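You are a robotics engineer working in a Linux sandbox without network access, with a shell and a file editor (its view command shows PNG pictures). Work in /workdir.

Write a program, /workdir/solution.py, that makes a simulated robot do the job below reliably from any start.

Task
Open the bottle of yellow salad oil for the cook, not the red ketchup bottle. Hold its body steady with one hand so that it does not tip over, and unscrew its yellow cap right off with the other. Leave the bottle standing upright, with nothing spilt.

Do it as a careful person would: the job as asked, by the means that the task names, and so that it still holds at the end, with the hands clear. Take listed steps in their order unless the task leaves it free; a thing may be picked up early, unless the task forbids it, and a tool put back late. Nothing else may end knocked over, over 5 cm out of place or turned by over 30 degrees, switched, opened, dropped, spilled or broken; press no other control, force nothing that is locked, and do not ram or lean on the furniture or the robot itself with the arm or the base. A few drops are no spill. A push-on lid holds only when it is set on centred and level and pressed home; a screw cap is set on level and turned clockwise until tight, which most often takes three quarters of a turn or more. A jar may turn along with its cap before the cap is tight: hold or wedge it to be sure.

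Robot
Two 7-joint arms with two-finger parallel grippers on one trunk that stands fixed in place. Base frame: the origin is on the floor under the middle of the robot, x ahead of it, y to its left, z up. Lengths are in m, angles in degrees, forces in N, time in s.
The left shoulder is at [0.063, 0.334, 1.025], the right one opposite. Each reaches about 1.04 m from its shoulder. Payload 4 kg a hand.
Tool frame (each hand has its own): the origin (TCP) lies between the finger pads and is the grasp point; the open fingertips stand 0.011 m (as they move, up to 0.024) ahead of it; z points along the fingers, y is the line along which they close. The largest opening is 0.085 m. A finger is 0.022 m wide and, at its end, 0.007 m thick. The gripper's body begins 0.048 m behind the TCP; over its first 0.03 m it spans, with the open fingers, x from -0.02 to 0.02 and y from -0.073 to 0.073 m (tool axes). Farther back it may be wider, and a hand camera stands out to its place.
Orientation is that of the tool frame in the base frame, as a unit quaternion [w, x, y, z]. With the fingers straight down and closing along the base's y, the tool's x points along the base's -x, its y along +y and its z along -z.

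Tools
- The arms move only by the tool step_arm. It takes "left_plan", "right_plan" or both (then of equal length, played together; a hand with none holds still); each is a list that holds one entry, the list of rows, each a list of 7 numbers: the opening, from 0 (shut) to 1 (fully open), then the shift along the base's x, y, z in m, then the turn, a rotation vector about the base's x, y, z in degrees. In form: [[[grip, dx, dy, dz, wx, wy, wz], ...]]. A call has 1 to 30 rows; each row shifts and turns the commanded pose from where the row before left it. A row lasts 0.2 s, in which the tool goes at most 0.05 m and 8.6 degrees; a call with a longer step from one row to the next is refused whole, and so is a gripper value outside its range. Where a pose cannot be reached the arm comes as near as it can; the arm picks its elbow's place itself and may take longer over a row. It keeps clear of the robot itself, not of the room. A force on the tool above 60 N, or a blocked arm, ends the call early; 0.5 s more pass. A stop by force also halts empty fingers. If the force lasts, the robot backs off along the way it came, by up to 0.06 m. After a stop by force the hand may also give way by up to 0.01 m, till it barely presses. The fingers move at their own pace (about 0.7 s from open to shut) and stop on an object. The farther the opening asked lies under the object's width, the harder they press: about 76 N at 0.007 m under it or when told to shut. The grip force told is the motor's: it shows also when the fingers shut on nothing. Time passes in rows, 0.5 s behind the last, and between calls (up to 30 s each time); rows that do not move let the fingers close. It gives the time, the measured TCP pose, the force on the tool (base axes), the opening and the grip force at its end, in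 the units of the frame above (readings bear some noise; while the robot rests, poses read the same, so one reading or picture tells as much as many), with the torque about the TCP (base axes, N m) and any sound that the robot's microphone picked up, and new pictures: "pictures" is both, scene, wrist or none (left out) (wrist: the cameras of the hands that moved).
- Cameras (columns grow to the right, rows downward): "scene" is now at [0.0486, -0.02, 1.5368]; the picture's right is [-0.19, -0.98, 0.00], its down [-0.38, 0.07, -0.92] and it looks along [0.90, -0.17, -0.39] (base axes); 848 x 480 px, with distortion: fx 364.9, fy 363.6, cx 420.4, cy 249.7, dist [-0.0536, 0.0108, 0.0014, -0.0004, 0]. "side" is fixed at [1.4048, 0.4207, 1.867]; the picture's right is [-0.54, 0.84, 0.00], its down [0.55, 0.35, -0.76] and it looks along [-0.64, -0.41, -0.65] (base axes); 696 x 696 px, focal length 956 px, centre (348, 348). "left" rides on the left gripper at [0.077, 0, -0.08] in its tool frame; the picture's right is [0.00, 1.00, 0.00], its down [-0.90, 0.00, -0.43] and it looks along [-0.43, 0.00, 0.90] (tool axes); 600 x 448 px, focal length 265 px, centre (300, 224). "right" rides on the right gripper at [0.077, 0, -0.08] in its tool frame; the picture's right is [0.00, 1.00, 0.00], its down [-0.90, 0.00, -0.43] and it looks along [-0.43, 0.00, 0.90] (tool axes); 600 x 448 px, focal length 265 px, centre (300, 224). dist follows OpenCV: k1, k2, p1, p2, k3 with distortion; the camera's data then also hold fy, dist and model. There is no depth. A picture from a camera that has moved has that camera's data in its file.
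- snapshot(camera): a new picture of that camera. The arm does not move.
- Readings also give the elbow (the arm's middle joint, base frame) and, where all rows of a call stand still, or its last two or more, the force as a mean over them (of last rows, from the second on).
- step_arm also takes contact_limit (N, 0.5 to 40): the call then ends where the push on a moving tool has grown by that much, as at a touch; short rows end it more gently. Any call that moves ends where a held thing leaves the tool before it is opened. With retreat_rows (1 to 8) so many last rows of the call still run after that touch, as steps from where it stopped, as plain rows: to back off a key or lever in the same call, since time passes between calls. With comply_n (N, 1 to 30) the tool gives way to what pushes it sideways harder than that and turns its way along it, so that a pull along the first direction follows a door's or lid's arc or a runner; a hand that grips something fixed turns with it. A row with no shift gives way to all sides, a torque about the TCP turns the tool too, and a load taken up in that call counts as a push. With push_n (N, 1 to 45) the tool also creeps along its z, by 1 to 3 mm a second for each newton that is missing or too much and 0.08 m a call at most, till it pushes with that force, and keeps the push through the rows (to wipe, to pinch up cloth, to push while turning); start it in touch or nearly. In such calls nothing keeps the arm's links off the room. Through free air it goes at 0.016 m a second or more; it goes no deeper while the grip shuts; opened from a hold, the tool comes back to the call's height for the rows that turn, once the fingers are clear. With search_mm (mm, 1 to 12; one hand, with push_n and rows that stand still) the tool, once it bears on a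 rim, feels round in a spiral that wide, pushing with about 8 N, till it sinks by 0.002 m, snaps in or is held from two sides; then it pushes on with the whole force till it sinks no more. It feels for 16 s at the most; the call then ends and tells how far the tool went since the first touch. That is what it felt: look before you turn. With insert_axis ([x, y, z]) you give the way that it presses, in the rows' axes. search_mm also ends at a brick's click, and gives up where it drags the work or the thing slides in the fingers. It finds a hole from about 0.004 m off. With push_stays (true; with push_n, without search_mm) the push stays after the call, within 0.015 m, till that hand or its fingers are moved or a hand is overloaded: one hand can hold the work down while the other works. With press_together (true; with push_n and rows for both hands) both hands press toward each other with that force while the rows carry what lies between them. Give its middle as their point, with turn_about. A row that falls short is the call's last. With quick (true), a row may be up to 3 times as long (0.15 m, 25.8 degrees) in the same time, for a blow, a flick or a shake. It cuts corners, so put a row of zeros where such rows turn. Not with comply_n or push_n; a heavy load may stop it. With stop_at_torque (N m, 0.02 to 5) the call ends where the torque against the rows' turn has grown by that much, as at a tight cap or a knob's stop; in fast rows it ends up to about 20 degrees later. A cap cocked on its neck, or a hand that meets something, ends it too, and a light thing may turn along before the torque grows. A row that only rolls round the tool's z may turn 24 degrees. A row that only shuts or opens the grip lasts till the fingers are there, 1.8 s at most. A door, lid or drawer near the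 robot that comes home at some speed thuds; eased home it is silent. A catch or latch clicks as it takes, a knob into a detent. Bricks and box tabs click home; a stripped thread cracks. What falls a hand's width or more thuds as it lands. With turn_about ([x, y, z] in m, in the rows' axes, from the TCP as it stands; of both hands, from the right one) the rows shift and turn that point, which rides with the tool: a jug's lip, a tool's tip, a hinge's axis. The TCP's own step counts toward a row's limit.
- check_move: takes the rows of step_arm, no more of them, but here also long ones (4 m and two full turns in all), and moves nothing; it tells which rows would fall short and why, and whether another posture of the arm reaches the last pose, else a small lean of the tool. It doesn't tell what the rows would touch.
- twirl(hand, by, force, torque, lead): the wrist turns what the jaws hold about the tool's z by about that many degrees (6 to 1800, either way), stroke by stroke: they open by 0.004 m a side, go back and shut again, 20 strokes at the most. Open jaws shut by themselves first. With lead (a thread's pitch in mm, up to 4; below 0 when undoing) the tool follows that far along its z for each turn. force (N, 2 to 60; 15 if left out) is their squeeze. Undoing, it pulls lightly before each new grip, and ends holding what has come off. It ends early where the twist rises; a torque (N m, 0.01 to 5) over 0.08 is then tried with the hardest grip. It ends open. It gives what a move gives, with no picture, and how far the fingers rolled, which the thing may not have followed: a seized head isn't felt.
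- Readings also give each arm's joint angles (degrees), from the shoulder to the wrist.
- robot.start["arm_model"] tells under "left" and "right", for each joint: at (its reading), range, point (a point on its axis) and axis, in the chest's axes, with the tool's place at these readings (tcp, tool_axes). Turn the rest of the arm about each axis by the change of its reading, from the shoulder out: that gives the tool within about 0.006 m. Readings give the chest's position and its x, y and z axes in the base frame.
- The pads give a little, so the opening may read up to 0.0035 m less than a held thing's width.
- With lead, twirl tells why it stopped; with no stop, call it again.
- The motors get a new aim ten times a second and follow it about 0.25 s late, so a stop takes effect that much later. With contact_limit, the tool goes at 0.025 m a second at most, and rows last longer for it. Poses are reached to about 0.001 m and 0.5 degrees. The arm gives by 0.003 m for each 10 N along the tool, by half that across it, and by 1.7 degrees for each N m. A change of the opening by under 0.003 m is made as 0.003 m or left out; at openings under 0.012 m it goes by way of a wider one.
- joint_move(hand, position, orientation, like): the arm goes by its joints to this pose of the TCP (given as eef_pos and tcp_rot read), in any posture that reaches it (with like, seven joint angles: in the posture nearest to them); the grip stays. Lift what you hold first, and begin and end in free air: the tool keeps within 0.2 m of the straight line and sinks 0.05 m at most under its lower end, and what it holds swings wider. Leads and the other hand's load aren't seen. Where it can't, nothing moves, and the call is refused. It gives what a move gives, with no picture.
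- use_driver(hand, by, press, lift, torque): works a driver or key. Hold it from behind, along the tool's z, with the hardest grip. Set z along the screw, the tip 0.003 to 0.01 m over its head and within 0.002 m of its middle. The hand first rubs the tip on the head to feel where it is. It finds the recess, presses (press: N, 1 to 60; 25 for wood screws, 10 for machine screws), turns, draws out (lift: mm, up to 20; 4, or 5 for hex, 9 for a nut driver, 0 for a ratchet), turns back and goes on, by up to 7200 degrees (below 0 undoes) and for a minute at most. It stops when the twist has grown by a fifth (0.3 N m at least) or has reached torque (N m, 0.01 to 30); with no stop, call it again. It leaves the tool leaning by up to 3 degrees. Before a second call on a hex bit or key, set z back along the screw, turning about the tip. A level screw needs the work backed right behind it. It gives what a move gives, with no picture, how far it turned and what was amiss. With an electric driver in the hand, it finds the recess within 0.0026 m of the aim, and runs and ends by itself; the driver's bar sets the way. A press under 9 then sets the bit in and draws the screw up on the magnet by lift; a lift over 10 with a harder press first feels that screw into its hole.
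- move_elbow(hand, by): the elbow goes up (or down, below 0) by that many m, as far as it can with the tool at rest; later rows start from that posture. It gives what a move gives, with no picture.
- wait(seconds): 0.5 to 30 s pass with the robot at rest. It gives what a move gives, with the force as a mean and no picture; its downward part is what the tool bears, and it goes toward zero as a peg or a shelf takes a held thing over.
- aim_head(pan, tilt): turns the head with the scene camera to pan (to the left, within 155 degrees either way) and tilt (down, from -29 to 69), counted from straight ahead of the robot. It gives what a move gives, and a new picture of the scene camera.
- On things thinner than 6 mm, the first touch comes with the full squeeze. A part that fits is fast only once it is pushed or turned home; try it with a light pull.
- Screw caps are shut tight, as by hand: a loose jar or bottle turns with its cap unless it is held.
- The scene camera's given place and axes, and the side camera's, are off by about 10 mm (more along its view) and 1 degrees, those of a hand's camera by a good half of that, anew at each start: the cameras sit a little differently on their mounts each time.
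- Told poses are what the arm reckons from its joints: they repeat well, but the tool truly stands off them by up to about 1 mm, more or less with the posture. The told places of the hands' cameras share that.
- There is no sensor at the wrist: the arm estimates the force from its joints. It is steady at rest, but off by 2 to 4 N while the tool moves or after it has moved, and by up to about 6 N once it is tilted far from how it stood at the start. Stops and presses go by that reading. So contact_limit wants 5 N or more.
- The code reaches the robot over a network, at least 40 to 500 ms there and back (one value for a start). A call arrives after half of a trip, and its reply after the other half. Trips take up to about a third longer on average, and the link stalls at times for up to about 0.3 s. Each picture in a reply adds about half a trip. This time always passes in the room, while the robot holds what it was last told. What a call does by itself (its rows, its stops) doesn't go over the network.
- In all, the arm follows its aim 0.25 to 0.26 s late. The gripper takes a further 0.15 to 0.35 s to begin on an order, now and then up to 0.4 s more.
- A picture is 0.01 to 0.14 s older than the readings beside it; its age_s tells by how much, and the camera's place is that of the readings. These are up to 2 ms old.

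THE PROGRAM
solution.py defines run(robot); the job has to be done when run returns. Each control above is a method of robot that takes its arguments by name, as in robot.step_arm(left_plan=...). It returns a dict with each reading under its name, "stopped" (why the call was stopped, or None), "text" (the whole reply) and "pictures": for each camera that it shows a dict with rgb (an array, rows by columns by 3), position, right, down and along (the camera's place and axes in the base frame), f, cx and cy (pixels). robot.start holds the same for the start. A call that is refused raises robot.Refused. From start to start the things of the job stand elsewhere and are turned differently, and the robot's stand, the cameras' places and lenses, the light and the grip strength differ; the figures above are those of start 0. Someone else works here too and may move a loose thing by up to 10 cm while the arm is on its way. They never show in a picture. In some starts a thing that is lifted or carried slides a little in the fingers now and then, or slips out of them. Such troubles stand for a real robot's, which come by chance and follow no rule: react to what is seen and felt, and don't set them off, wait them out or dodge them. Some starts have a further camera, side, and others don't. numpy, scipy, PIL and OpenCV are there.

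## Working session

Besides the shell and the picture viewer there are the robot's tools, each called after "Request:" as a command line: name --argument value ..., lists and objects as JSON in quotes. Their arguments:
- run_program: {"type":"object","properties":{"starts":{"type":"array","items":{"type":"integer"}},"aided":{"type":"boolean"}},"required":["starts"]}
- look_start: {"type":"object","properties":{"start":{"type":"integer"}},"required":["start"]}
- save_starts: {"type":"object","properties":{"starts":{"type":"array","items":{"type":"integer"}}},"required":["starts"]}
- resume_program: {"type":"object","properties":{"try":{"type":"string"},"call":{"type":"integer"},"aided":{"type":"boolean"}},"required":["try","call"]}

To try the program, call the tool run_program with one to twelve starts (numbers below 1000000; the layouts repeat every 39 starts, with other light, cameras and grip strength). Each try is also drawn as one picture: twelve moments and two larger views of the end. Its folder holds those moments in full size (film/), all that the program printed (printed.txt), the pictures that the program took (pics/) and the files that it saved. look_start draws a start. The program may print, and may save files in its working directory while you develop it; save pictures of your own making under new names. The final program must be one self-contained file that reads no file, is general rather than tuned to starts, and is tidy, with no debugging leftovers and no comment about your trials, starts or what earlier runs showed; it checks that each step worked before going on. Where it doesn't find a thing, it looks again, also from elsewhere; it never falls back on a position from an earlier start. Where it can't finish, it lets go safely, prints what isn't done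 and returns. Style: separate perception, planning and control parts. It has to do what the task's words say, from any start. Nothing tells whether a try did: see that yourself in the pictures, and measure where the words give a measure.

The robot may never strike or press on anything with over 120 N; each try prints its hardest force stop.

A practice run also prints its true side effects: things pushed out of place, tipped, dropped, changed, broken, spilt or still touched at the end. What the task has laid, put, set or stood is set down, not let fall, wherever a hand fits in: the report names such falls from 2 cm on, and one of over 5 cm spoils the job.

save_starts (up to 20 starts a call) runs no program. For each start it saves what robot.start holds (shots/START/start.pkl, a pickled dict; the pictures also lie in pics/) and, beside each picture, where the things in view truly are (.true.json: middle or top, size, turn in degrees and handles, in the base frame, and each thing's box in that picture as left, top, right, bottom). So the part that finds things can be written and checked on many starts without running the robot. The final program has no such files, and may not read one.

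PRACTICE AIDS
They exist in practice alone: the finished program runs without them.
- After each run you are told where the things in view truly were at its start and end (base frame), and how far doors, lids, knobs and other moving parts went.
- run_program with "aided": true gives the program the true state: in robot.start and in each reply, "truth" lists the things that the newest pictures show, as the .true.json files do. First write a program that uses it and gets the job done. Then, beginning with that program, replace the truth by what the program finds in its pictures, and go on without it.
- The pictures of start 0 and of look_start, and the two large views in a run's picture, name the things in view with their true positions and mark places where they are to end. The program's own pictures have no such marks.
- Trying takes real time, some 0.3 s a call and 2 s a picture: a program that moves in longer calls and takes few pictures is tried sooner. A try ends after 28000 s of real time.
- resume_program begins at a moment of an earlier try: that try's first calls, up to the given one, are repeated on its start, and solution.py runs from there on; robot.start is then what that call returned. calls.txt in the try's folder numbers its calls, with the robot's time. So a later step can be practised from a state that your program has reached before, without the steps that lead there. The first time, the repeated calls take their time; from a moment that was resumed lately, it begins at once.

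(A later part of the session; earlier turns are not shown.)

```bash
cd /workdir && ls -la . parts && cat parts/a_head.py parts/b_perc.py
```

```text
.:
total 232
drwxr-xr-x  7 agent agent   4096 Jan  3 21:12 .
drwxr-xr-x 22 root  root    4096 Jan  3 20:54 ..
-rw-r--r--  1 agent agent    770 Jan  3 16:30 crop.py
-rw-r--r--  1 agent agent  29435 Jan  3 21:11 dev.py
-rw-r--r--  1 agent agent   5022 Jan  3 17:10 exp2.py
-rw-r--r--  1 agent agent   2263 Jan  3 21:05 exp3.py
-rw-r--r--  1 agent agent   1383 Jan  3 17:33 meas.py
-rw-r--r--  1 agent agent    582 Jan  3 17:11 mont.py
-rw-r--r--  1 agent agent    827 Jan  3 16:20 ov.py
-rw-r--r--  1 agent agent    519 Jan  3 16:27 ov2.py
drwxr-xr-x  2 agent agent   4096 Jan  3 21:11 parts
drwxr-xr-x  2 agent agent   4096 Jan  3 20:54 pics
-rw-r--r--  1 agent agent   1420 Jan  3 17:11 predq.py
drwxr-xr-x 28 agent agent   4096 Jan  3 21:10 runs
-rw-r--r--  1 agent agent 114533 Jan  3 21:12 scenes.pkl
drwxr-xr-x 41 agent agent   4096 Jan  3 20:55 shots
-rw-r--r--  1 agent agent   2263 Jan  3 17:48 solution.py
drwxr-xr-x  3 agent agent   4096 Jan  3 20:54 start0
-rw-r--r--  1 agent agent   1741 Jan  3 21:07 t1.py
-rw-r--r--  1 agent agent    964 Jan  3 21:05 t2.py
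-rw-r--r--  1 agent agent   1691 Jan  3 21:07 t3.py
-rw-r--r--  1 agent agent   1190 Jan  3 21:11 t4.py
-rw-r--r--  1 agent agent   1019 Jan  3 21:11 t5.py

parts:
total 44
drwxr-xr-x 2 agent agent  4096 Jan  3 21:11 .
drwxr-xr-x 7 agent agent  4096 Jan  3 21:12 ..
-rw-r--r-- 1 agent agent  1774 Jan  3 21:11 a_head.py
-rw-r--r-- 1 agent agent 13725 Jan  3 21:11 b_perc.py
-rw-r--r-- 1 agent agent 13936 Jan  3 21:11 c_plan.py
"""Open the salad oil bottle.

One hand holds the bottle where it stands. The other takes the cap from the side, swings round the
bottle's axis stroke by stroke until the cap lifts off, and sets it down on the counter.

Lengths are in m and angles in degrees, in the base frame unless said otherwise.
"""
import itertools
from dataclasses import dataclass, replace

import cv2
import numpy as np
from scipy import ndimage
from scipy.optimize import least_squares
from scipy.spatial.transform import Rotation

HANDS = ("left", "right")
UP = np.array([0.0, 0.0, 1.0])

# The things, with heights counted from the counter. The ketchup bottle has the oil bottle's shape.
BOTTLE_RADIUS = 0.032
BOTTLE_HEIGHT = 0.201
BAND_LEVEL = 0.112          # middle of the label's yellow band
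CAP_LEVEL = 0.193           # middle of the shut cap
CAP_RADIUS = 0.017
CAP_HEIGHT = 0.016
TUB_RADIUS = 0.104
TUB_HEIGHT = 0.132

# The gripper, in the tool frame.
MAX_OPENING = 0.085
FINGER_HALF_WIDTH = 0.011
STRIP_Y = (0.0440, 0.0491)  # the light strip on the side of an open finger
STRIP_Z = (-0.0257, 0.008)


class Unfinished(Exception):
    """The job cannot go on; the message says why."""


def other(hand):
    return "left" if hand == "right" else "right"


def heading(azimuth):
    """Level unit vectors that point to these azimuths."""
    a = np.radians(azimuth)
    return np.stack([np.cos(a), np.sin(a), np.zeros_like(a)], axis=-1)


def azimuth_of(vector):
    return float(np.degrees(np.arctan2(vector[1], vector[0])))


def circle(radius, count):
    return radius * heading(np.arange(count) * 360.0 / count)


def grid(*axes):
    """All combinations of the axes' values, one to a row."""
    return np.stack(np.meshgrid(*axes, indexing="ij"), axis=-1).reshape(-1, len(axes))


# ======================================================================================
# Perception
# ======================================================================================

class View:
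    """A picture, freed of distortion and colour cast, with its pinhole camera."""

    def __init__(self, picture, mount_error=np.zeros(6)):
        self.focal = np.array([picture["f"], picture.get("fy", picture["f"])])
        self.centre = np.array([picture["cx"], picture["cy"]]) - 0.5
        self.told_position = np.array(picture["position"], float)
        self.told_axes = np.array([picture[axis] for axis in ("right", "down", "along")], float)
        self.mount(mount_error)
        rgb = np.ascontiguousarray(picture["rgb"], np.float32)
        if picture.get("dist") is not None:
            matrix = np.diag([*self.focal, 1.0])
            matrix[:2, 2] = self.centre
            rgb = cv2.undistort(rgb, matrix, np.array(picture["dist"], float))
        top, low = rgb.max(axis=2), rgb.min(axis=2)
        neutral = rgb[(top > 90) & (top < 245) & (low > 0.75 * top)]
        cast = neutral.mean(axis=0) if len(neutral) > 500 else np.ones(3, np.float32)
        rgb = np.minimum(rgb * (cast.max() / cast), 255)
        self.grey = rgb.mean(axis=2)
        red, green, blue = np.moveaxis(cv2.GaussianBlur(rgb, (0, 0), 0.6), 2, 0)
        self.yellow = (np.minimum(red, green) - blue - 0.7 * np.abs(red - green)) / (np.maximum(red, green) + 20)
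        self.red = (red - np.maximum(green, blue) - np.abs(green - blue)) / (red + 20)

    def mount(self, error):
        """Puts the camera off its told place by a shift and a rotation vector (rad) in its own axes."""
        self.position = self.told_position + error[:3] @ self.told_axes
        self.axes = Rotation.from_rotvec(error[3:]).as_matrix() @ self.told_axes

    def project(self, points):
        local = (np.asarray(points) - self.position) @ self.axes.T
        return self.centre + self.focal * local[..., :2] / np.maximum(local[..., 2:], 1e-6)

    def ray(self, pixel):
        """The direction through a pixel, scaled to a depth of 1."""
        return np.append((pixel - self.centre) / self.focal, 1.0) @ self.axes

    def read(self, image, points):
        """The image's values where these points show, and 0 outside of it."""
        return sample(image, self.project(points))

    def shows(self, points, border=2):
        pixels = self.project(points)
        return np.all((pixels > border) & (pixels < np.array(self.grey.shape[::-1]) - 1 - border), axis=-1)


def sample(image, pixels):
    return ndimage.map_coordinates(image, [pixels[..., 1], pixels[..., 0]], order=1, output=np.float32)


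def find_edges(image, pixels, normals, span):
    """Where the image falls most steeply along each normal within span pixels, and how steeply."""
    steps = np.arange(-span, span + 0.01, 0.25)
    profiles = sample(image, pixels[:, None] + steps[:, None] * normals[:, None])
    fall = -ndimage.gaussian_filter1d(profiles, 3.0, axis=1, order=1, mode="nearest") * 4
    return pixels + steps[fall.argmax(axis=1), None] * normals, fall.max(axis=1)


def strip_outline():
    """Points on the edges of both light finger strips, each with the edge's outward and own direction."""
    (inner, outer), (rear, tip) = STRIP_Y, STRIP_Z
    across, along = np.array([0.0, 1, 0]), np.array([0.0, 0, 1])
    edges = [((inner, z), -across, along) for z in np.linspace(rear + 0.002, tip - 0.002, 8)]
    edges += [((outer, z), across, along) for z in np.linspace(rear + 0.002, rear + 0.022, 5)]
    edges += [((y, rear), -along, across) for y in np.linspace(inner + 0.001, outer - 0.001, 6)]
    one = np.array([[(FINGER_HALF_WIDTH, *place), out, run] for place, out, run in edges])
    return np.moveaxis(np.concatenate([one, one * [1, -1, 1]]), 1, 0)


def find_mount_error(picture, tcp, axes):
    """How a hand's camera sits off its told place, by the strips on the open fingers; None if unclear."""
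    view = View(picture)
    light = np.log(view.grey + 15)
    points, outward, run = (part @ axes.T for part in strip_outline())
    points += tcp
    across, along = np.linspace(-0.016, 0.016, 33), np.linspace(-0.027, 0.027, 37)
    shifts = grid(across, across, along)
    moved = points - (shifts @ view.axes)[:, None]
    soft = cv2.GaussianBlur(light, (0, 0), 1.2)
    contrast = view.read(soft, moved - 0.0012 * outward) - view.read(soft, moved + 0.0012 * outward)
    error = np.append(shifts[np.tanh(contrast / 0.4).sum(axis=1).argmax()], np.zeros(3))
    spread = np.array([0.004, 0.004, 0.007, *np.radians([0.35] * 3)])
    for span in (4, 2.5):
        view.mount(error)
        pixels = view.project(points)
        normals = (view.project(points + 1e-4 * run) - pixels)[:, ::-1] * [1, -1]
        sign = np.sign(np.sum(normals * (view.project(points + 1e-4 * outward) - pixels), axis=1))
        normals *= (sign / np.linalg.norm(normals, axis=1))[:, None]
        found, steepness = find_edges(view.grey, pixels, normals, span)

        def misfit(trial):
            view.mount(trial)
            return np.append(np.sum((view.project(points) - found) * normals, axis=1) / 0.4, trial / spread)

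        fit = least_squares(misfit, error, x_scale=spread, loss="soft_l1")
        error = fit.x
    matched = (np.abs(fit.fun[:-6]) < 2) & (steepness > 1.5)
    return error if matched.mean() > 0.7 else None


FAN = circle(1.0, 16)[:, :2]
CAP_RIMS = np.concatenate([circle(CAP_RADIUS, 48) + UP * level for level in (CAP_HEIGHT / 2, -CAP_HEIGHT / 2)])


@dataclass
class Sighting:
    """A yellow blob, as its extent in a fan of directions, and where it is if it is the cap."""
    view: View
    extent: np.ndarray
    place: np.ndarray
    cap_shaped: bool = True

    def misfit(self, place):
        """In pixels. The neck's ring runs into the cap's lower side, and glare may eat its upper one."""
        trust = np.where(FAN[:, 1] > 0.2, 0.15, np.where(FAN[:, 1] < -0.2, float(self.cap_shaped), 1.0))
        return trust * ((self.view.project(place + CAP_RIMS) @ FAN.T).max(axis=0) - self.extent)


def yellow_blobs(view):
    """Sightings of the yellow blobs that lie wholly in the view."""
    mask = cv2.morphologyEx((view.yellow > 0.15).astype(np.uint8), cv2.MORPH_OPEN, np.ones((3, 3), np.uint8))
    labels, _ = ndimage.label(mask)
    above_half = view.yellow - np.maximum(0.5 * ndimage.maximum_filter(view.yellow, 5), 0.08)
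    for index, box in enumerate(ndimage.find_objects(labels), start=1):
        if any(part.start < 2 or part.stop > size - 2 for part, size in zip(box, mask.shape)):
            continue
        box = tuple(slice(part.start - 2, part.stop + 2) for part in box)
        blob = labels[box] == index
        patch = np.where(ndimage.binary_dilation(blob, iterations=2), above_half[box], -0.1)
        pixels = (np.argwhere(cv2.resize(patch, None, fx=4, fy=4) > 0)[:, ::-1] + 0.5) / 4 - 0.5
        area = len(pixels) / 16
        if area < 30:
            continue
        pixels += [box[1].start, box[0].start]
        width = np.ptp(pixels[:, 0])
        guess = view.position + view.ray(pixels.mean(axis=0)) * view.focal[0] * 2 * CAP_RADIUS / width
        sighting = Sighting(view, (pixels @ FAN.T).max(axis=0), guess)
        fit = least_squares(sighting.misfit, guess, x_scale=0.01)
        cap_area = cv2.contourArea(cv2.convexHull(view.project(fit.x + CAP_RIMS).astype(np.float32)))
        shaped = np.abs(fit.fun).max() < 0.7 + 0.035 * width and 0.8 * cap_area < area < 1.3 * cap_area
        yield replace(sighting, place=fit.x if shaped else guess, cap_shaped=shaped)


def label_match(view, caps):
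    """How well an upright oil bottle's label shows under caps at these places, up to 1."""
    facing = azimuth_of(view.position - caps[0])
    front = BOTTLE_RADIUS * heading(facing + np.linspace(-60, 60, 7))
    beside = 1.45 * BOTTLE_RADIUS * heading(facing + np.array([-90.0, 90.0]))

    def yellow_at(offsets, level):
        points = caps[:, None] + offsets + UP * (level - CAP_LEVEL)
        return np.clip(view.read(view.yellow, points) / 0.3, 0, 1).mean(axis=1)

    band = np.mean([yellow_at(front, BAND_LEVEL + step) for step in (-0.005, 0, 0.005)], axis=0)
    above, below = yellow_at(front, BAND_LEVEL + 0.025), yellow_at(front, BAND_LEVEL - 0.04)
    return band - 0.5 * (above + below + yellow_at(beside, BAND_LEVEL))


def spot_bottle(view):
    """Roughly where the oil bottle's cap is, from one view: a yellow blob over the label. Or None."""
    best, best_match = None, 0.5
    for sighting in yellow_blobs(view):
        caps = view.position + np.linspace(0.8, 1.25, 46)[:, None] * (sighting.place - view.position)
        match = label_match(view, caps) + 0.1 * sighting.cap_shaped
        place = caps[match > match.max() - 0.05].mean(axis=0)
        if match.max() > best_match and np.linalg.norm(place - view.position) < 1.6:
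            best, best_match = place, match.max()
    return best


def locate_cap(views, near):
    """The place near this one on which both views' sightings of the shut cap agree, or None."""
    blobs = [[s for s in yellow_blobs(view) if np.all(np.abs(s.place - near) < [0.25, 0.25, 0.09])] for view in views]
    best, best_misfit = None, 2.5
    for pair in itertools.product(*blobs):
        fit = least_squares(lambda place: np.concatenate([s.misfit(place) for s in pair]), pair[0].place, x_scale=0.01)
        misfit = np.sqrt(np.mean(fit.fun ** 2)) + 0.7 * sum(not s.cap_shaped for s in pair)
        if misfit < best_misfit and max(label_match(view, fit.x[None])[0] for view in views) > 0.4:
            best, best_misfit = fit.x, misfit
    return best


def track_cap(view, expected, spread):
    """The cap's place from one view and its expected place, which is sure to within spread. Or None."""
    best, best_misfit = None, 2.5
    for sighting in yellow_blobs(view):
        fit = least_squares(lambda place: np.append(sighting.misfit(place), (place - expected) / spread),
                            expected, x_scale=0.01)
        misfit = np.sqrt(np.mean(fit.fun ** 2)) + 0.7 * (not sighting.cap_shaped)
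        if misfit < best_misfit:
            best, best_misfit = fit.x, misfit
    return best


def shows_cap_at(views, place):
    """Whether a cap's closed top shows at this place; the ring that stays on the neck is open."""
    top = place + circle(0.4 * CAP_RADIUS, 8) + UP * CAP_HEIGHT / 2
    return any(np.all(view.read(view.yellow, top) > 0.15) for view in views)


SEARCH_SPAN = np.linspace(-0.6, 0.6, 241)
SEARCH_GRID = grid(SEARCH_SPAN, SEARCH_SPAN, [0.0])


def ketchup_evidence(view, places):
    """Positive where a bottle that stood there would have a red shoulder and cap."""
    rings = np.concatenate([circle(BOTTLE_RADIUS - 0.002, 10) + UP * 0.13, circle(CAP_RADIUS - 0.002, 10) + UP * 0.198])
    red = cv2.GaussianBlur(np.clip(view.red / 0.3, 0, 1), (0, 0), 2)
    return view.read(red, places[:, None] + rings).mean(axis=1) ** 2


def tub_evidence(view, places):
    """Positive where thin light lines run along the rim of a clear tub that stood there."""
    light = np.sqrt(view.grey)
    xx, xy, yy = (ndimage.gaussian_filter(light, 1.6, order=order) for order in ((0, 2), (1, 1), (2, 0)))
    strength = np.hypot(xx - yy, 2 * xy) + 0.004
    rims = places[:, None] + circle(TUB_RADIUS, 36) + UP * TUB_HEIGHT
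    pixels = view.project(rims)
    run = np.roll(pixels, 1, axis=1) - np.roll(pixels, -1, axis=1)
    twice = 2 * np.arctan2(run[..., 1], run[..., 0])
    aligned = sample((xx - yy) / strength, pixels) * np.cos(twice) + sample(2 * xy / strength, pixels) * np.sin(twice)
    return np.maximum(((np.maximum(aligned, 0) ** 3 - 0.35) * view.shows(rims)).mean(axis=1), -0.05)


def find_on_counter(evidence, enough, hand_views, head_view, foot):
    """The place on the counter round foot with the most evidence over all views, or None."""
    places = foot + SEARCH_GRID
    from_head = evidence(head_view, places).reshape(len(SEARCH_SPAN), -1)
    # The head's camera is not calibrated, so its evidence also counts for places nearby.
    from_head = 0.9 * ndimage.maximum_filter(from_head, 13) + 0.1 * from_head
    total = from_head.ravel() + sum(evidence(view, places) for view in hand_views)
    return places[total.argmax()] if total.max() > enough else None


def find_neighbours(hand_views, head_view, foot):
    """Where the ketchup bottle and the tub stand; None for one that isn't seen."""
    return (find_on_counter(ketchup_evidence, 0.8, hand_views, head_view, foot),
            find_on_counter(tub_evidence, 0.2, hand_views, head_view, foot))


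def bareness(views, places):
    """The share of the ground round each place that looks like bare, light counter in some view."""
    ground = places[:, None] + np.concatenate([circle(0.02, 6), circle(0.045, 12)])
    bare = [(view.read(view.grey, ground) > 0.45 * np.percentile(view.grey, 90)) for view in views]
    return np.any(bare, axis=0).mean(axis=1)


@dataclass
class Scene:
    """What the planner knows: where things stand on the counter, and spots where the cap could go."""
    cap: np.ndarray
    foot: np.ndarray
    ketchup: np.ndarray | None
    tub: np.ndarray | None
    spots: np.ndarray
    bare: np.ndarray


def read_scene(hand_views, head_view, near):
    """The scene round the shut oil bottle, or None if the hands' views don't show that."""
    cap = locate_cap(hand_views, near)
    if cap is None:
        return None
    foot = cap - UP * CAP_LEVEL
    aside = np.array([0.10, 0.125, 0.15, 0.18])
    spots = foot + grid([-0.05, 0.0, 0.04], np.append(aside, -aside), [0.0])
    return Scene(cap, foot, *find_neighbours(hand_views, head_view, foot), spots, bareness(hand_views, spots))
```

```bash
cd /workdir && cat parts/c_plan.py
```

```text
# ======================================================================================
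# Planning
#
# A pose is [x, y, z, azimuth, pitch] of a hand whose fingers close level and whose camera is on top.
# A path is a list of poses joined by straight lines. Candidates lie along an array's first axis.
# ======================================================================================

BODY_LEVEL = 0.06                            # where the bottle is held, over the counter
BODY_IN_HAND = np.array([0.0, 0.0, 0.002])   # the bottle's axis, in the holding hand's tool frame
BODY_STAND_OFF = np.array([0.0, 0.0, 0.10])
CAP_IN_HAND = np.array([-0.003, 0.0, 0.009])  # low and far out on the pads, so that they clear the neck
CAP_STAND_OFF = np.array([-0.015, 0.0, 0.07])
CAP_OPENING = 0.054                          # lets the fingers swing round the cap
CAP_LIFT = 0.03
LEAST_GAP = 0.003
NO_WAY = 1e4


def tool_axes(poses):
    """The tool's x, y and z axes, as columns."""
    ahead, pitch = heading(poses[..., 3]), np.radians(poses[..., 4:])
    x, z = ahead * np.sin(pitch) + UP * np.cos(pitch), ahead * np.cos(pitch) - UP * np.sin(pitch)
    return np.stack([x, np.cross(z, x), z], axis=-1)


def pose_with(point, azimuth, pitch, in_hand=np.zeros(3)):
    """The pose in which the point lies at this place of the tool frame."""
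    pose = np.stack(np.broadcast_arrays(*np.moveaxis(point, -1, 0), azimuth, pitch), axis=-1).astype(float)
    pose[..., :3] -= tool_axes(pose) @ in_hand
    return pose


def shifted(pose, shift):
    return pose_with(pose[..., :3] + shift, pose[..., 3], pose[..., 4])


def paths_through(*poses):
    return np.stack(np.broadcast_arrays(*poses), axis=-2)


def subdivide(paths, steps):
    """The poses along paths, so many on each leg, without the first one."""
    legs = [np.linspace(paths[..., i, :], paths[..., i + 1, :], count + 1, axis=-2)[..., 1:, :]
            for i, count in enumerate(steps)]
    return np.concatenate(legs, axis=-2)


# Ways from one pose to another: the share of the level and of the vertical move that is done at the
# way's corner, and how far the hand is drawn back there.
DETOURS = np.array([(0.5, 0.5, 0), (0.5, 0.5, 0.07), (1, 0.35, 0.06), (1, 0, 0), (0, 1, 0), (0.2, 0.9, 0.05),
                    (0.8, 0.7, 0.14)])


def corner(start, end, detour):
    level, vertical, back = DETOURS[detour].T
    pose = start + (end - start) * np.stack([level, level, vertical, level, vertical], axis=-1)
    return shifted(pose, -back[:, None] * heading(pose[:, 3]))


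class Arm:
    """An arm's kinematics and its rough shape, as balls."""

    def __init__(self, start, hand):
        model = start["arm_model"][hand]
        origin, chest = np.array(start["chest position"]), np.array(start["chest axes"])
        self.rest = np.array(model["at"])
        self.limits = np.array(model["range"])
        self.points = origin + np.array(model["point"]) @ chest
        self.axes = np.array(model["axis"]) @ chest
        self.axes /= np.linalg.norm(self.axes, axis=1, keepdims=True)
        self.tcp = origin + np.array(model["tcp"]) @ chest
        self.tool = Rotation.from_matrix((np.array(model["tool_axes"]) @ chest).T).as_matrix()
        self.shoulder = self.points[1]

    def frames(self, joints):
        """For rows of joint angles: the joints' points and axes, the TCP and the tool's axes."""
        turn, shift = np.tile(np.eye(3), (len(joints), 1, 1)), np.zeros((len(joints), 3))
        points, axes = [], []
        for point, axis, angle in zip(self.points, self.axes, np.radians(joints - self.rest).T[..., None, None]):
            points.append(turn @ point + shift)
            axes.append(turn @ axis)
            skew = np.cross(np.eye(3), axis)
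            turn = turn @ (np.eye(3) + np.sin(angle) * skew + (1 - np.cos(angle)) * (skew @ skew))
            shift = points[-1] - turn @ point
        return np.stack(points, axis=1), np.stack(axes, axis=1), turn @ self.tcp + shift, turn @ self.tool

    def follow(self, joints, poses, mobility=np.ones(7)):
        """The joint angles along rows of poses, by least joint motion as the robot goes, and the worst miss."""
        joints = np.tile(joints, (len(poses), 1)).astype(float)
        track, miss = [], np.zeros(len(poses))
        for pose in np.moveaxis(poses, 1, 0):
            goal = tool_axes(pose)
            for _ in range(3):
                points, axes, tcp, tool = self.frames(joints)
                error = np.hstack([pose[:, :3] - tcp, 0.5 * np.cross(tool, goal, axis=1).sum(axis=2)])
                effect = np.concatenate([np.cross(axes, tcp[:, None] - points), axes], axis=2) * mobility[:, None]
                step = effect @ np.linalg.solve(effect.transpose(0, 2, 1) @ effect + 1e-4 * np.eye(6), error[..., None])
                joints = np.clip(joints + np.clip(np.degrees(step[..., 0]), -25, 25), *self.limits.T)
            miss = np.maximum(miss, np.linalg.norm(error * [1, 1, 1, 0.2, 0.2, 0.2], axis=1))
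            track.append(joints)
        return np.stack(track, axis=1), miss

    def elbow_up_posture(self, pose):
        """Joint angles that reach the pose with the elbow on top and the wrist near the middle of its range."""
        ahead = np.array([0.0, 10, 0, 85, 0, 40, 0])
        _, _, tcp, tool = (part[0] for part in self.frames(ahead[None]))
        start = pose_with(tcp, azimuth_of(tool[:, 2]), -np.degrees(np.arcsin(tool[2, 2])))
        poses = subdivide(paths_through(start, pose), [16])
        return self.follow(ahead, poses[None], mobility=np.array([1, 1, 0, 1, 1, 1, 1]))[0][0, -1]

    def balls(self, joints, opening=MAX_OPENING):
        """Centres, for rows of joint angles, and radii. The first four balls are the finger pads."""
        half = opening / 2
        pairs = [(0, half + 0.004, 0.006, 0.012), (0, half + 0.008, -0.015, 0.012), (0, half + 0.015, -0.038, 0.018),
                 (0, 0.054, -0.063, 0.02), (0, 0.035, -0.088, 0.022), (0.06, 0.025, -0.155, 0.024)]
        singles = [(0, 0, -0.068, 0.024), (0.08, 0, -0.087, 0.024), (0.045, 0, -0.10, 0.018), (0, 0, -0.11, 0.04)]
        singles += [(0, 0, z, 0.047) for z in np.linspace(-0.15, -0.31, 5)]
        hand = np.array([(x, side * y, z, r) for x, y, z, r in pairs for side in (1, -1)] + singles)
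        points, _, tcp, tool = self.frames(joints)
        forearm = np.linspace(points[:, 5], points[:, 3], 7, axis=1)[:, 1:]
        upper_arm = np.linspace(points[:, 3], points[:, 1], 7, axis=1)[:, 1:-1]
        centres = np.hstack([tcp[:, None] + hand[:, :3] @ tool.transpose(0, 2, 1), forearm, upper_arm])
        return centres, np.concatenate([hand[:, 3], np.linspace(0.047, 0.062, 6), np.full(5, 0.055)])


def cylinder_gap(centres, foot, radius, height):
    """The distance from an upright cylinder; negative inside."""
    aside = np.linalg.norm(centres[..., :2] - foot[:2], axis=-1) - radius
    above = centres[..., 2] - foot[2] - height
    return np.hypot(np.maximum(aside, 0), np.maximum(above, 0)) + np.minimum(np.maximum(aside, above), 0)


def bottle_gap(centres, foot):
    tiers = ((BOTTLE_RADIUS, 0.15), (0.025, 0.17), (CAP_RADIUS, BOTTLE_HEIGHT))
    return np.min([cylinder_gap(centres, foot, *tier) for tier in tiers], axis=0)


def shortfall(values, wanted, unit):
    """A cost for each row, which grows as its values drop under the wanted one."""
    lack = (np.maximum(wanted - values, 0) / unit) ** 2
    return lack.max(axis=1) + lack.mean(axis=1)


@dataclass
class Motion:
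    hand: str
    path: np.ndarray
    cost: float
    end_joints: np.ndarray

    @property
    def possible(self):
        return self.cost < NO_WAY


class Planner:
    """Plays candidate paths through on the arms' models and takes the one with most room."""

    def __init__(self, start):
        self.arms = {hand: Arm(start, hand) for hand in HANDS}

    def lookout(self, hand, cap, spread=32.0, height=0.15):
        """A pose over the bottles' tops from which a hand sees the oil bottle and what stands round it."""
        azimuth = azimuth_of(cap) + (spread if hand == "right" else -spread)
        back = max(0.2, np.linalg.norm((cap - self.arms[hand].shoulder)[:2]) - 0.75)
        return pose_with(cap - back * heading(azimuth) + UP * height, azimuth, 40.0)

    def bearing(self, hand, place):
        return azimuth_of(place - self.arms[hand].shoulder)

    def rank(self, hand, joints, scene, paths, steps, bias=0.0, opening=MAX_OPENING, at_bottle=()):
        """Motions along the paths, best first. On the legs at_bottle the fingers are round the oil bottle."""
        arm, poses = self.arms[hand], subdivide(paths, steps)
        track, miss = arm.follow(joints[hand], poses)
        centres, radii = arm.balls(track.reshape(-1, 7), opening)
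        centres = centres.reshape(*track.shape[:2], -1, 3).astype(np.float32)
        others, other_radii = self.arms[other(hand)].balls(joints[other(hand)][None])
        other_gap = np.full(centres.shape[:3], np.inf, np.float32)
        for centre, radius in zip(others[0].astype(np.float32), other_radii):
            other_gap = np.minimum(other_gap, np.linalg.norm(centres - centre, axis=-1) - radius)
        counter_gap = centres[..., 2] - scene.foot[2]
        counter_gap[..., :4] = np.inf
        oil_gap = bottle_gap(centres, scene.foot)
        oil_gap[:, np.isin(np.repeat(np.arange(len(steps)), steps), at_bottle)] = np.inf
        gaps = [(other_gap, 0.035), (counter_gap, 0.02), (oil_gap, 0.02),
                (cylinder_gap(centres, np.zeros(3), 0.06, 1.6), 0.03)]
        if scene.ketchup is not None:
            gaps.append((bottle_gap(centres, scene.ketchup), 0.035))
        if scene.tub is not None:
            gaps.append((cylinder_gap(centres, scene.tub, TUB_RADIUS, TUB_HEIGHT), 0.03))

        cost = bias + NO_WAY * (miss > 0.004)
        for gap, wanted in gaps:
            gap = (gap - radii).min(axis=2)
            cost = cost + shortfall(gap, wanted, 0.007) + NO_WAY * (gap.min(axis=1) < LEAST_GAP)
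        # Furniture may stand at the sides, so the arm stays in the lane from the shoulders to the bottle.
        ahead = np.clip(centres[..., 0] / scene.foot[0], 0, 1) ** 2
        lane_gap = 0.47 - 0.22 * ahead - np.abs(centres[..., 1] - ahead * scene.foot[1]) - radii
        cost += shortfall(lane_gap.min(axis=2), 0.0, 0.02)
        play = np.minimum(track - arm.limits[:, 0], arm.limits[:, 1] - track).min(axis=2)
        cost += shortfall(play, 22.0, 6.0) + shortfall(-np.abs(np.diff(track, axis=1)).max(axis=2), -22.0, 10.0)
        return [Motion(hand, paths[i], float(cost[i]), track[i, -1]) for i in np.argsort(cost)]

    def travel(self, hand, joints, scene, start, end, opening=MAX_OPENING):
        """A way through free air."""
        detours = np.arange(len(DETOURS))
        paths = paths_through(start, corner(start, end, detours), end)
        return self.rank(hand, joints, scene, paths, [8, 8], 0.05 * detours, opening)[0]

    def holds(self, hand, joints, scene, start):
        """Ways to the bottle's body: start, corner, stand-off, grip."""
        swing, pitch, detours = grid(np.arange(-50, 51, 10), [8, 18], np.arange(len(DETOURS))).T
        body, azimuth = scene.foot + UP * BODY_LEVEL, self.bearing(hand, scene.foot) + swing
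        stand_off = pose_with(body, azimuth, pitch, BODY_STAND_OFF)
        grip = pose_with(body, azimuth, pitch, BODY_IN_HAND)
        paths = paths_through(start, corner(start, stand_off, detours), stand_off, grip)
        bias = ((azimuth - azimuth_of(body)) / 60) ** 2 + (swing / 60) ** 2 + 0.05 * detours
        return self.rank(hand, joints, scene, paths, [7, 7, 4], bias, at_bottle=[2])

    def strokes(self, hand, joints, scene, start):
        """The way to the cap and a stroke round it: start, stand-off, the stroke's first and last pose."""
        swing, sweep, pitch = grid(np.arange(-30, 31, 10), [24, 36, 48, 60], [12, 18, 24, 30, 36, 44]).T
        first = self.bearing(hand, scene.cap) + swing - sweep / 2
        paths = paths_through(start, pose_with(scene.cap, first, pitch, CAP_STAND_OFF),
                              pose_with(scene.cap, first, pitch, CAP_IN_HAND),
                              pose_with(scene.cap, first + sweep, pitch, CAP_IN_HAND))
        bias = (60 / sweep) ** 2 + ((pitch - 33) / 12) ** 2 + (swing / 60) ** 2
        return self.rank(hand, joints, scene, paths, [8, 2, 10], bias, CAP_OPENING, at_bottle=[1, 2])[0]

    def hold(self, joints, scene, poses):
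        """The hold, by either hand, that costs least together with the strokes it leaves to the other."""
        options = []
        for hand in HANDS:
            by_grip = {}
            for motion in self.holds(hand, joints, scene, poses[hand]):
                by_grip.setdefault(round(motion.path[-1, 3] / 20), motion)
            for motion in [motion for motion in by_grip.values() if motion.possible][:3]:
                strokes = self.strokes(other(hand), {**joints, hand: motion.end_joints}, scene, poses[other(hand)])
                options.append(replace(motion, cost=motion.cost + strokes.cost))
        return min((motion for motion in options if motion.possible), key=lambda motion: motion.cost, default=None)

    def set_down(self, hand, joints, scene, start):
        """The way of the loose cap to a spot on the counter: start, over the spot, on it."""
        index, swing = grid(np.arange(len(scene.spots)), np.arange(-30, 31, 15)).T
        spots = scene.spots[index]
        down = pose_with(spots + UP * CAP_HEIGHT * 0.75, self.bearing(hand, scene.foot) + swing,
                         max(start[4], 26.0), CAP_IN_HAND)
        over = shifted(down, UP * (start[2] - down[:, 2:3]))
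        offset = spots - scene.foot
        bias = (offset[:, 0] / 0.035) ** 2 + (offset[:, 1] / 0.15) ** 2 + (swing / 40) ** 2 + 8 * (1 - scene.bare[index])
        return self.rank(hand, joints, scene, paths_through(start, over, down), [8, 8], bias, CAP_OPENING)[0]
```

```bash
cd /workdir && cat exp2.py; echo ------; cat exp3.py; echo -----; cat t4.py; echo ----; cat t5.py; ls runs
```

```text
import numpy as np, pickle
from scipy.spatial.transform import Rotation as Rot
from scipy.optimize import least_squares
np.set_printoptions(precision=4,suppress=True,linewidth=200)
def hand_rot(az,p):
    a,p=np.radians([az,p])
    z=np.array([np.cos(a)*np.cos(p),np.sin(a)*np.cos(p),-np.sin(p)])
    x=np.array([np.cos(a)*np.sin(p),np.sin(a)*np.sin(p),np.cos(p)])
    return np.column_stack([x,np.cross(z,x),z])
def quat(R): return Rot.from_matrix(R).as_quat(scalar_first=True)
class Arm:
    def __init__(s,start,h):
        m=start['arm_model'][h]; C=np.array(start['chest axes']).T; c=np.array(start['chest position'])
        s.at=np.array(m['at']); s.pt=np.array(m['point'])@C.T+c; s.ax=np.array(m['axis'])@C.T
        s.ax/=np.linalg.norm(s.ax,axis=1)[:,None]
        s.tcp=C@m['tcp']+c; s.R=C@np.array(m['tool_axes']).T; s.rng=np.array(m['range'])
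    def fk(s,q):
        R=np.eye(3);t=np.zeros(3);pts=[]
        for Ri,p in zip(Rot.from_rotvec(s.ax*np.radians(q-s.at)[:,None]).as_matrix(),s.pt):
            pts.append(R@p+t); t=t+R@(p-Ri@p); R=R@Ri
        return R@s.tcp+t,R@s.R,np.array(pts)
    def ik(s,p,R,q0):
        def f(q):
            a,B,_=s.fk(q)
            return np.r_[(a-p)*1000,Rot.from_matrix(B@R.T).as_rotvec()*300,(q-q0)*np.array([0,0,.1,0,.02,0,.02])]
        return least_squares(f,q0,bounds=(s.rng[:,0],s.rng[:,1])).x
def run(robot):
    st={'r':robot.start}; log=[]; cmd={}
    def meas(h): r=st['r']; return np.array(r[h+'_eef_pos']),Rot.from_quat(r[h+'_tcp_rot'],scalar_first=True).as_matrix()
    def show(tag,r):
        st['r']=r; log.append((tag,r))
        print(f"{tag} t={r['t']} stop={r['stopped']}",[(t['name'][:3],t['centre'],t['yaw'],t['tilt']) for t in r.get('truth',[]) if (t['name']=='lid' or 'oil' in t['name']) and abs(t['centre'][1]-c[1])<.1] if r['pictures'] else '')
        for h in('left','right'):
            print('   ',h[0],r[h+'_eef_pos'],'F',r[h+'_ft_force'],'T',r[h+'_torque'],'o',r[h+'_opening'],r[h+'_grasp_force'],'q',r[h+'_joint angles'] if tag in('turn','return','jm','move') else '')
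            if r['stopped']: cmd[h]=meas(h)
        for l in r['text'].split('\n'):
            if not l.startswith(('left_','right_','chest','head','t:','right joints','left joints')): print('    >>',l)
        return r
    grip={'left':1,'right':1}
    def path(tag,h,poses,**k):
        rows=[]
        for p,R in poses:
            p0,R0=cmd[h]; rows.append([grip[h],*(p-p0),*Rot.from_matrix(R@R0.T).as_rotvec(degrees=True)]); cmd[h]=(p,R)
        return show(tag,robot.step_arm(**{h+'_plan':[rows]},**k))
    def move(h,p,R=None,step=.03,still=0,**k):
        p0,R0=cmd[h]; w=np.zeros(3) if R is None else Rot.from_matrix(R@R0.T).as_rotvec(degrees=True)
        n=int(max(1,np.ceil(np.linalg.norm(p-p0)/step),np.ceil(np.linalg.norm(w)/6)))
        return path('move',h,[(p0+(p-p0)*u,Rot.from_rotvec(w*u,degrees=True).as_matrix()@R0) for u in list(np.arange(1,n+1)/n)+[1]*still],**k)
    def setgrip(h,g,**k):
        grip[h]=g; return path('grip',h,[cmd[h]],**k)
    b=[t for t in robot.start['truth'] if 'oil' in t['name']][0]; c=np.array(b['centre']); cap=np.array([c[0],c[1],1.073])
    H,C='left','right'
    arms={h:Arm(robot.start,h) for h in(H,C)}
    azH,pH=-12,10; azC,pC=16,30
    for h,az,p in((C,azC+8,25),(H,-30,25)):
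        R=hand_rot(az,p); P=cap-R[:,2]*0.25+[0,0,0.0]
        q=arms[h].ik(P,R,np.array([0,30,0,80,0,10,0.])); print(h,q)
        r=show('jm',robot.joint_move(hand=h,position=P.tolist(),orientation=quat(R).tolist(),like=q.tolist())); cmd[h]=(P,R)
    show('pic',robot.step_arm(left_plan=[[[1,0,0,0,0,0,0]]],right_plan=[[[1,0,0,0,0,0,0]]],pictures='both'))
    R=hand_rot(azH,pH); G=np.array([c[0],c[1],0.94])
    move(H,G-R[:,2]*.12,R,pictures='wrist')
    move(H,G,R,step=.015,pictures='wrist')
    setgrip(H,0,pictures='both')
    def at(az):
        R=hand_rot(az,pC); return cap+[0,0,.002]-R[:,2]*.006,R
    P,R=at(azC-22)
    move(C,P-R[:,2]*.08,R,pictures='wrist')
    move(C,P,R,step=.015,pictures='wrist')
    for k in range(20):
        setgrip(C,0,pictures='wrist' if k<2 else 'none')
        r=path('turn',C,[at(a) for a in np.linspace(azC-22,azC+22,11)[1:]],pictures='wrist')
        P,R=cmd[C]; z0=meas(C)[0][2]; zh=meas(H)[0][2]
        r=move(C,P+[0,0,.008],step=.004,still=2)
        print('RISE',meas(C)[0][2]-z0,meas(H)[0][2]-zh)
        if meas(C)[0][2]-z0-(meas(H)[0][2]-zh)>.005:
            r=move(C,P+[0,0,.03],step=.006,pictures='both')
            break
        move(C,P)
        setgrip(C,0.6)
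        path('return',C,[at(a) for a in np.linspace(azC+22,azC-22,7)[1:]])
        cap[2]+=.0003
    R=hand_rot(azC,pC); P=cap+[-.03,-.12,.03]
    move(C,P,R,pictures='both')
    move(C,P-[0,0,.185],R,pictures='wrist')
    move(C,P-[0,0,.225],R,step=.004,contact_limit=6,pictures='wrist')
    setgrip(C,.7,pictures='wrist')
    move(C,cmd[C][0]+[0,0,.08]-R[:,2]*.05,pictures='wrist')
    setgrip(H,1)
    move(H,cmd[H][0]-cmd[H][1][:,2]*.12,step=.015,pictures='both')
    pickle.dump(log,open('log.pkl','wb'))
------
import numpy as np, pickle
from scipy.spatial.transform import Rotation as Rot
from scipy.optimize import least_squares
np.set_printoptions(precision=4,suppress=True,linewidth=200)
def hand_rot(az,p):
    a,p=np.radians([az,p])
    z=np.array([np.cos(a)*np.cos(p),np.sin(a)*np.cos(p),-np.sin(p)])
    x=np.array([np.cos(a)*np.sin(p),np.sin(a)*np.sin(p),np.cos(p)])
    return np.column_stack([x,np.cross(z,x),z])
def quat(R): return Rot.from_matrix(R).as_quat(scalar_first=True)
class Arm:
    def __init__(s,start,h):
        m=start['arm_model'][h]; C=np.array(start['chest axes']).T; c=np.array(start['chest position'])
        s.at=np.array(m['at']); s.pt=np.array(m['point'])@C.T+c; s.ax=np.array(m['axis'])@C.T
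        s.ax/=np.linalg.norm(s.ax,axis=1)[:,None]
        s.tcp=C@m['tcp']+c; s.R=C@np.array(m['tool_axes']).T; s.rng=np.array(m['range'])
    def fk(s,q):
        R=np.eye(3);t=np.zeros(3);pts=[]
        for Ri,p in zip(Rot.from_rotvec(s.ax*np.radians(q-s.at)[:,None]).as_matrix(),s.pt):
            pts.append(R@p+t); t=t+R@(p-Ri@p); R=R@Ri
        return R@s.tcp+t,R@s.R,np.array(pts)
    def ik(s,p,R,q0):
        def f(q):
            a,B,_=s.fk(q)
            return np.r_[(a-p)*1000,Rot.from_matrix(B@R.T).as_rotvec()*300,(q-q0)*np.array([0,0,.1,0,.02,0,.02])]
        return least_squares(f,q0,bounds=(s.rng[:,0],s.rng[:,1])).x
def run(robot):
    b=[t for t in robot.start['truth'] if 'oil' in t['name']][0]; c=np.array(b['centre']); cap=np.array([c[0],c[1],1.073])
    mid=np.degrees(np.arctan2(c[1],c[0])); log=[robot.start]
    for h,s in(('right',1),('left',-1)):
        a=Arm(robot.start,h); az=mid+32*s
        D=np.linalg.norm((cap-a.pt[1])[:2]); R=hand_rot(az,40)
        P=cap-max(.2,D-.75)*np.array([np.cos(np.radians(az)),np.sin(np.radians(az)),0])+[0,0,.15]
        q0=np.array([a.at[0],20,0,80,0,40,0.]); q=a.ik(P,R,q0)
        r=robot.joint_move(hand=h,position=P.tolist(),orientation=quat(R).tolist(),like=q.tolist())
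        print(h,r['stopped'],r['t'],r[h+'_joint angles'],np.round(r[h+'_elbow'],2))
    r=robot.aim_head(pan=mid,tilt=float(np.degrees(np.arctan2(.57,np.linalg.norm(c[:2])))))
    log.append(r)
    for h in('left','right'): log.append(robot.snapshot(camera=h))
    pickle.dump(log,open('log.pkl','wb'))
-----
import pickle,glob,json,time,os
from dev import *
np.set_printoptions(precision=1,suppress=True,linewidth=200)
S={}
for f in sorted(glob.glob('runs/00[56]_*/log.pkl')):
    log=pickle.load(open(f,'rb')); T={t['name']:np.array(t['centre']) for r in log for t in r['truth']}; cap=np.array([*T['salad oil bottle'][:2],1.073])
    V=[]
    for h,r in zip(HANDS,log[2:]):
        p=r['pictures'][h]
        e=find_mount_error(p,np.array(log[1][h+'_eef_pos']),Rotation.from_quat(log[1][h+'_tcp_rot'],scalar_first=True).as_matrix())
        if e is None: print(f,h,'no calib'); e=np.zeros(6)
        V.append(View(p,e))
    near=spot_bottle(View(log[0]['pictures']['scene']))
    sc=read_scene(V,View(log[1]['pictures']['scene']),near)
    err=lambda p,n: None if p is None else ((p-T[n])[:2]*1000 if n in T else 'at %.2f %.2f'%tuple(p[:2]))
    n=int(f.split('start')[1].split('/')[0])
    if '006' in f: print(n,(sc.cap-cap)*1000,'ket',err(sc.ketchup,'ketchup bottle'),'tub',err(sc.tub,'clear round tub'),[(track_cap(v,sc.cap,np.array([.1,.1,.0005]))-sc.cap)*1000 for v in V])
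    st={k:v for k,v in log[0].items() if k!='pictures'}
    S[n]=(st,vars(sc))
pickle.dump(S,open('scenes.pkl','wb'))
----
import pickle,time,sys
from dev import *
np.set_printoptions(precision=2,suppress=True,linewidth=200)
def whole(st,sc):
    P=Planner(st); poses={h:P.lookout(h,sc.cap) for h in HANDS}; J={h:P.arms[h].elbow_up_posture(poses[h]) for h in HANDS}; t0=time.time()
    m=P.hold(J,sc,poses)
    if m is None: return None,'NO PLAN'
    J0=dict(J);J[m.hand]=m.end_joints; t=other(m.hand); s=P.strokes(t,J,sc,poses[t]); J[t]=s.end_joints
    up=shifted(s.path[-1],UP*CAP_LIFT); d=P.set_down(t,J,sc,up); d2=P.set_down(t,{**J,m.hand:J0[m.hand]},sc,up)
    return (m.cost-s.cost,s.cost,d.cost,d2.cost),f"hold {m.hand[0]} {m.path[-1,3:].round()} c{m.cost-s.cost:.1f} | turn {s.path[2,3]:.0f}..{s.path[3,3]:.0f} p{s.path[3,4]:.0f} c{s.cost:.1f} | down {(d.path[-1,:2]-sc.foot[:2])} az{d.path[-1,3]:.0f} c{d.cost:.1f} / {(d2.path[-1,:2]-sc.foot[:2])} {d2.cost:.1f} {time.time()-t0:.1f}s"
if __name__=='__main__':
  for n,(st,sc) in pickle.load(open('scenes.pkl','rb')).items():
    sc=Scene(**sc); print(n,sc.foot[:2],whole(st,sc)[1])
003_start0
004_start0
005_start11
005_start12
005_start16
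005_start2
005_start24
005_start29
005_start3
005_start31
005_start33
005_start35
005_start37
005_start8
006_start39
006_start40
006_start43
006_start44
006_start45
006_start46
006_start48
006_start49
006_start52
006_start53
006_start54
006_start56
```

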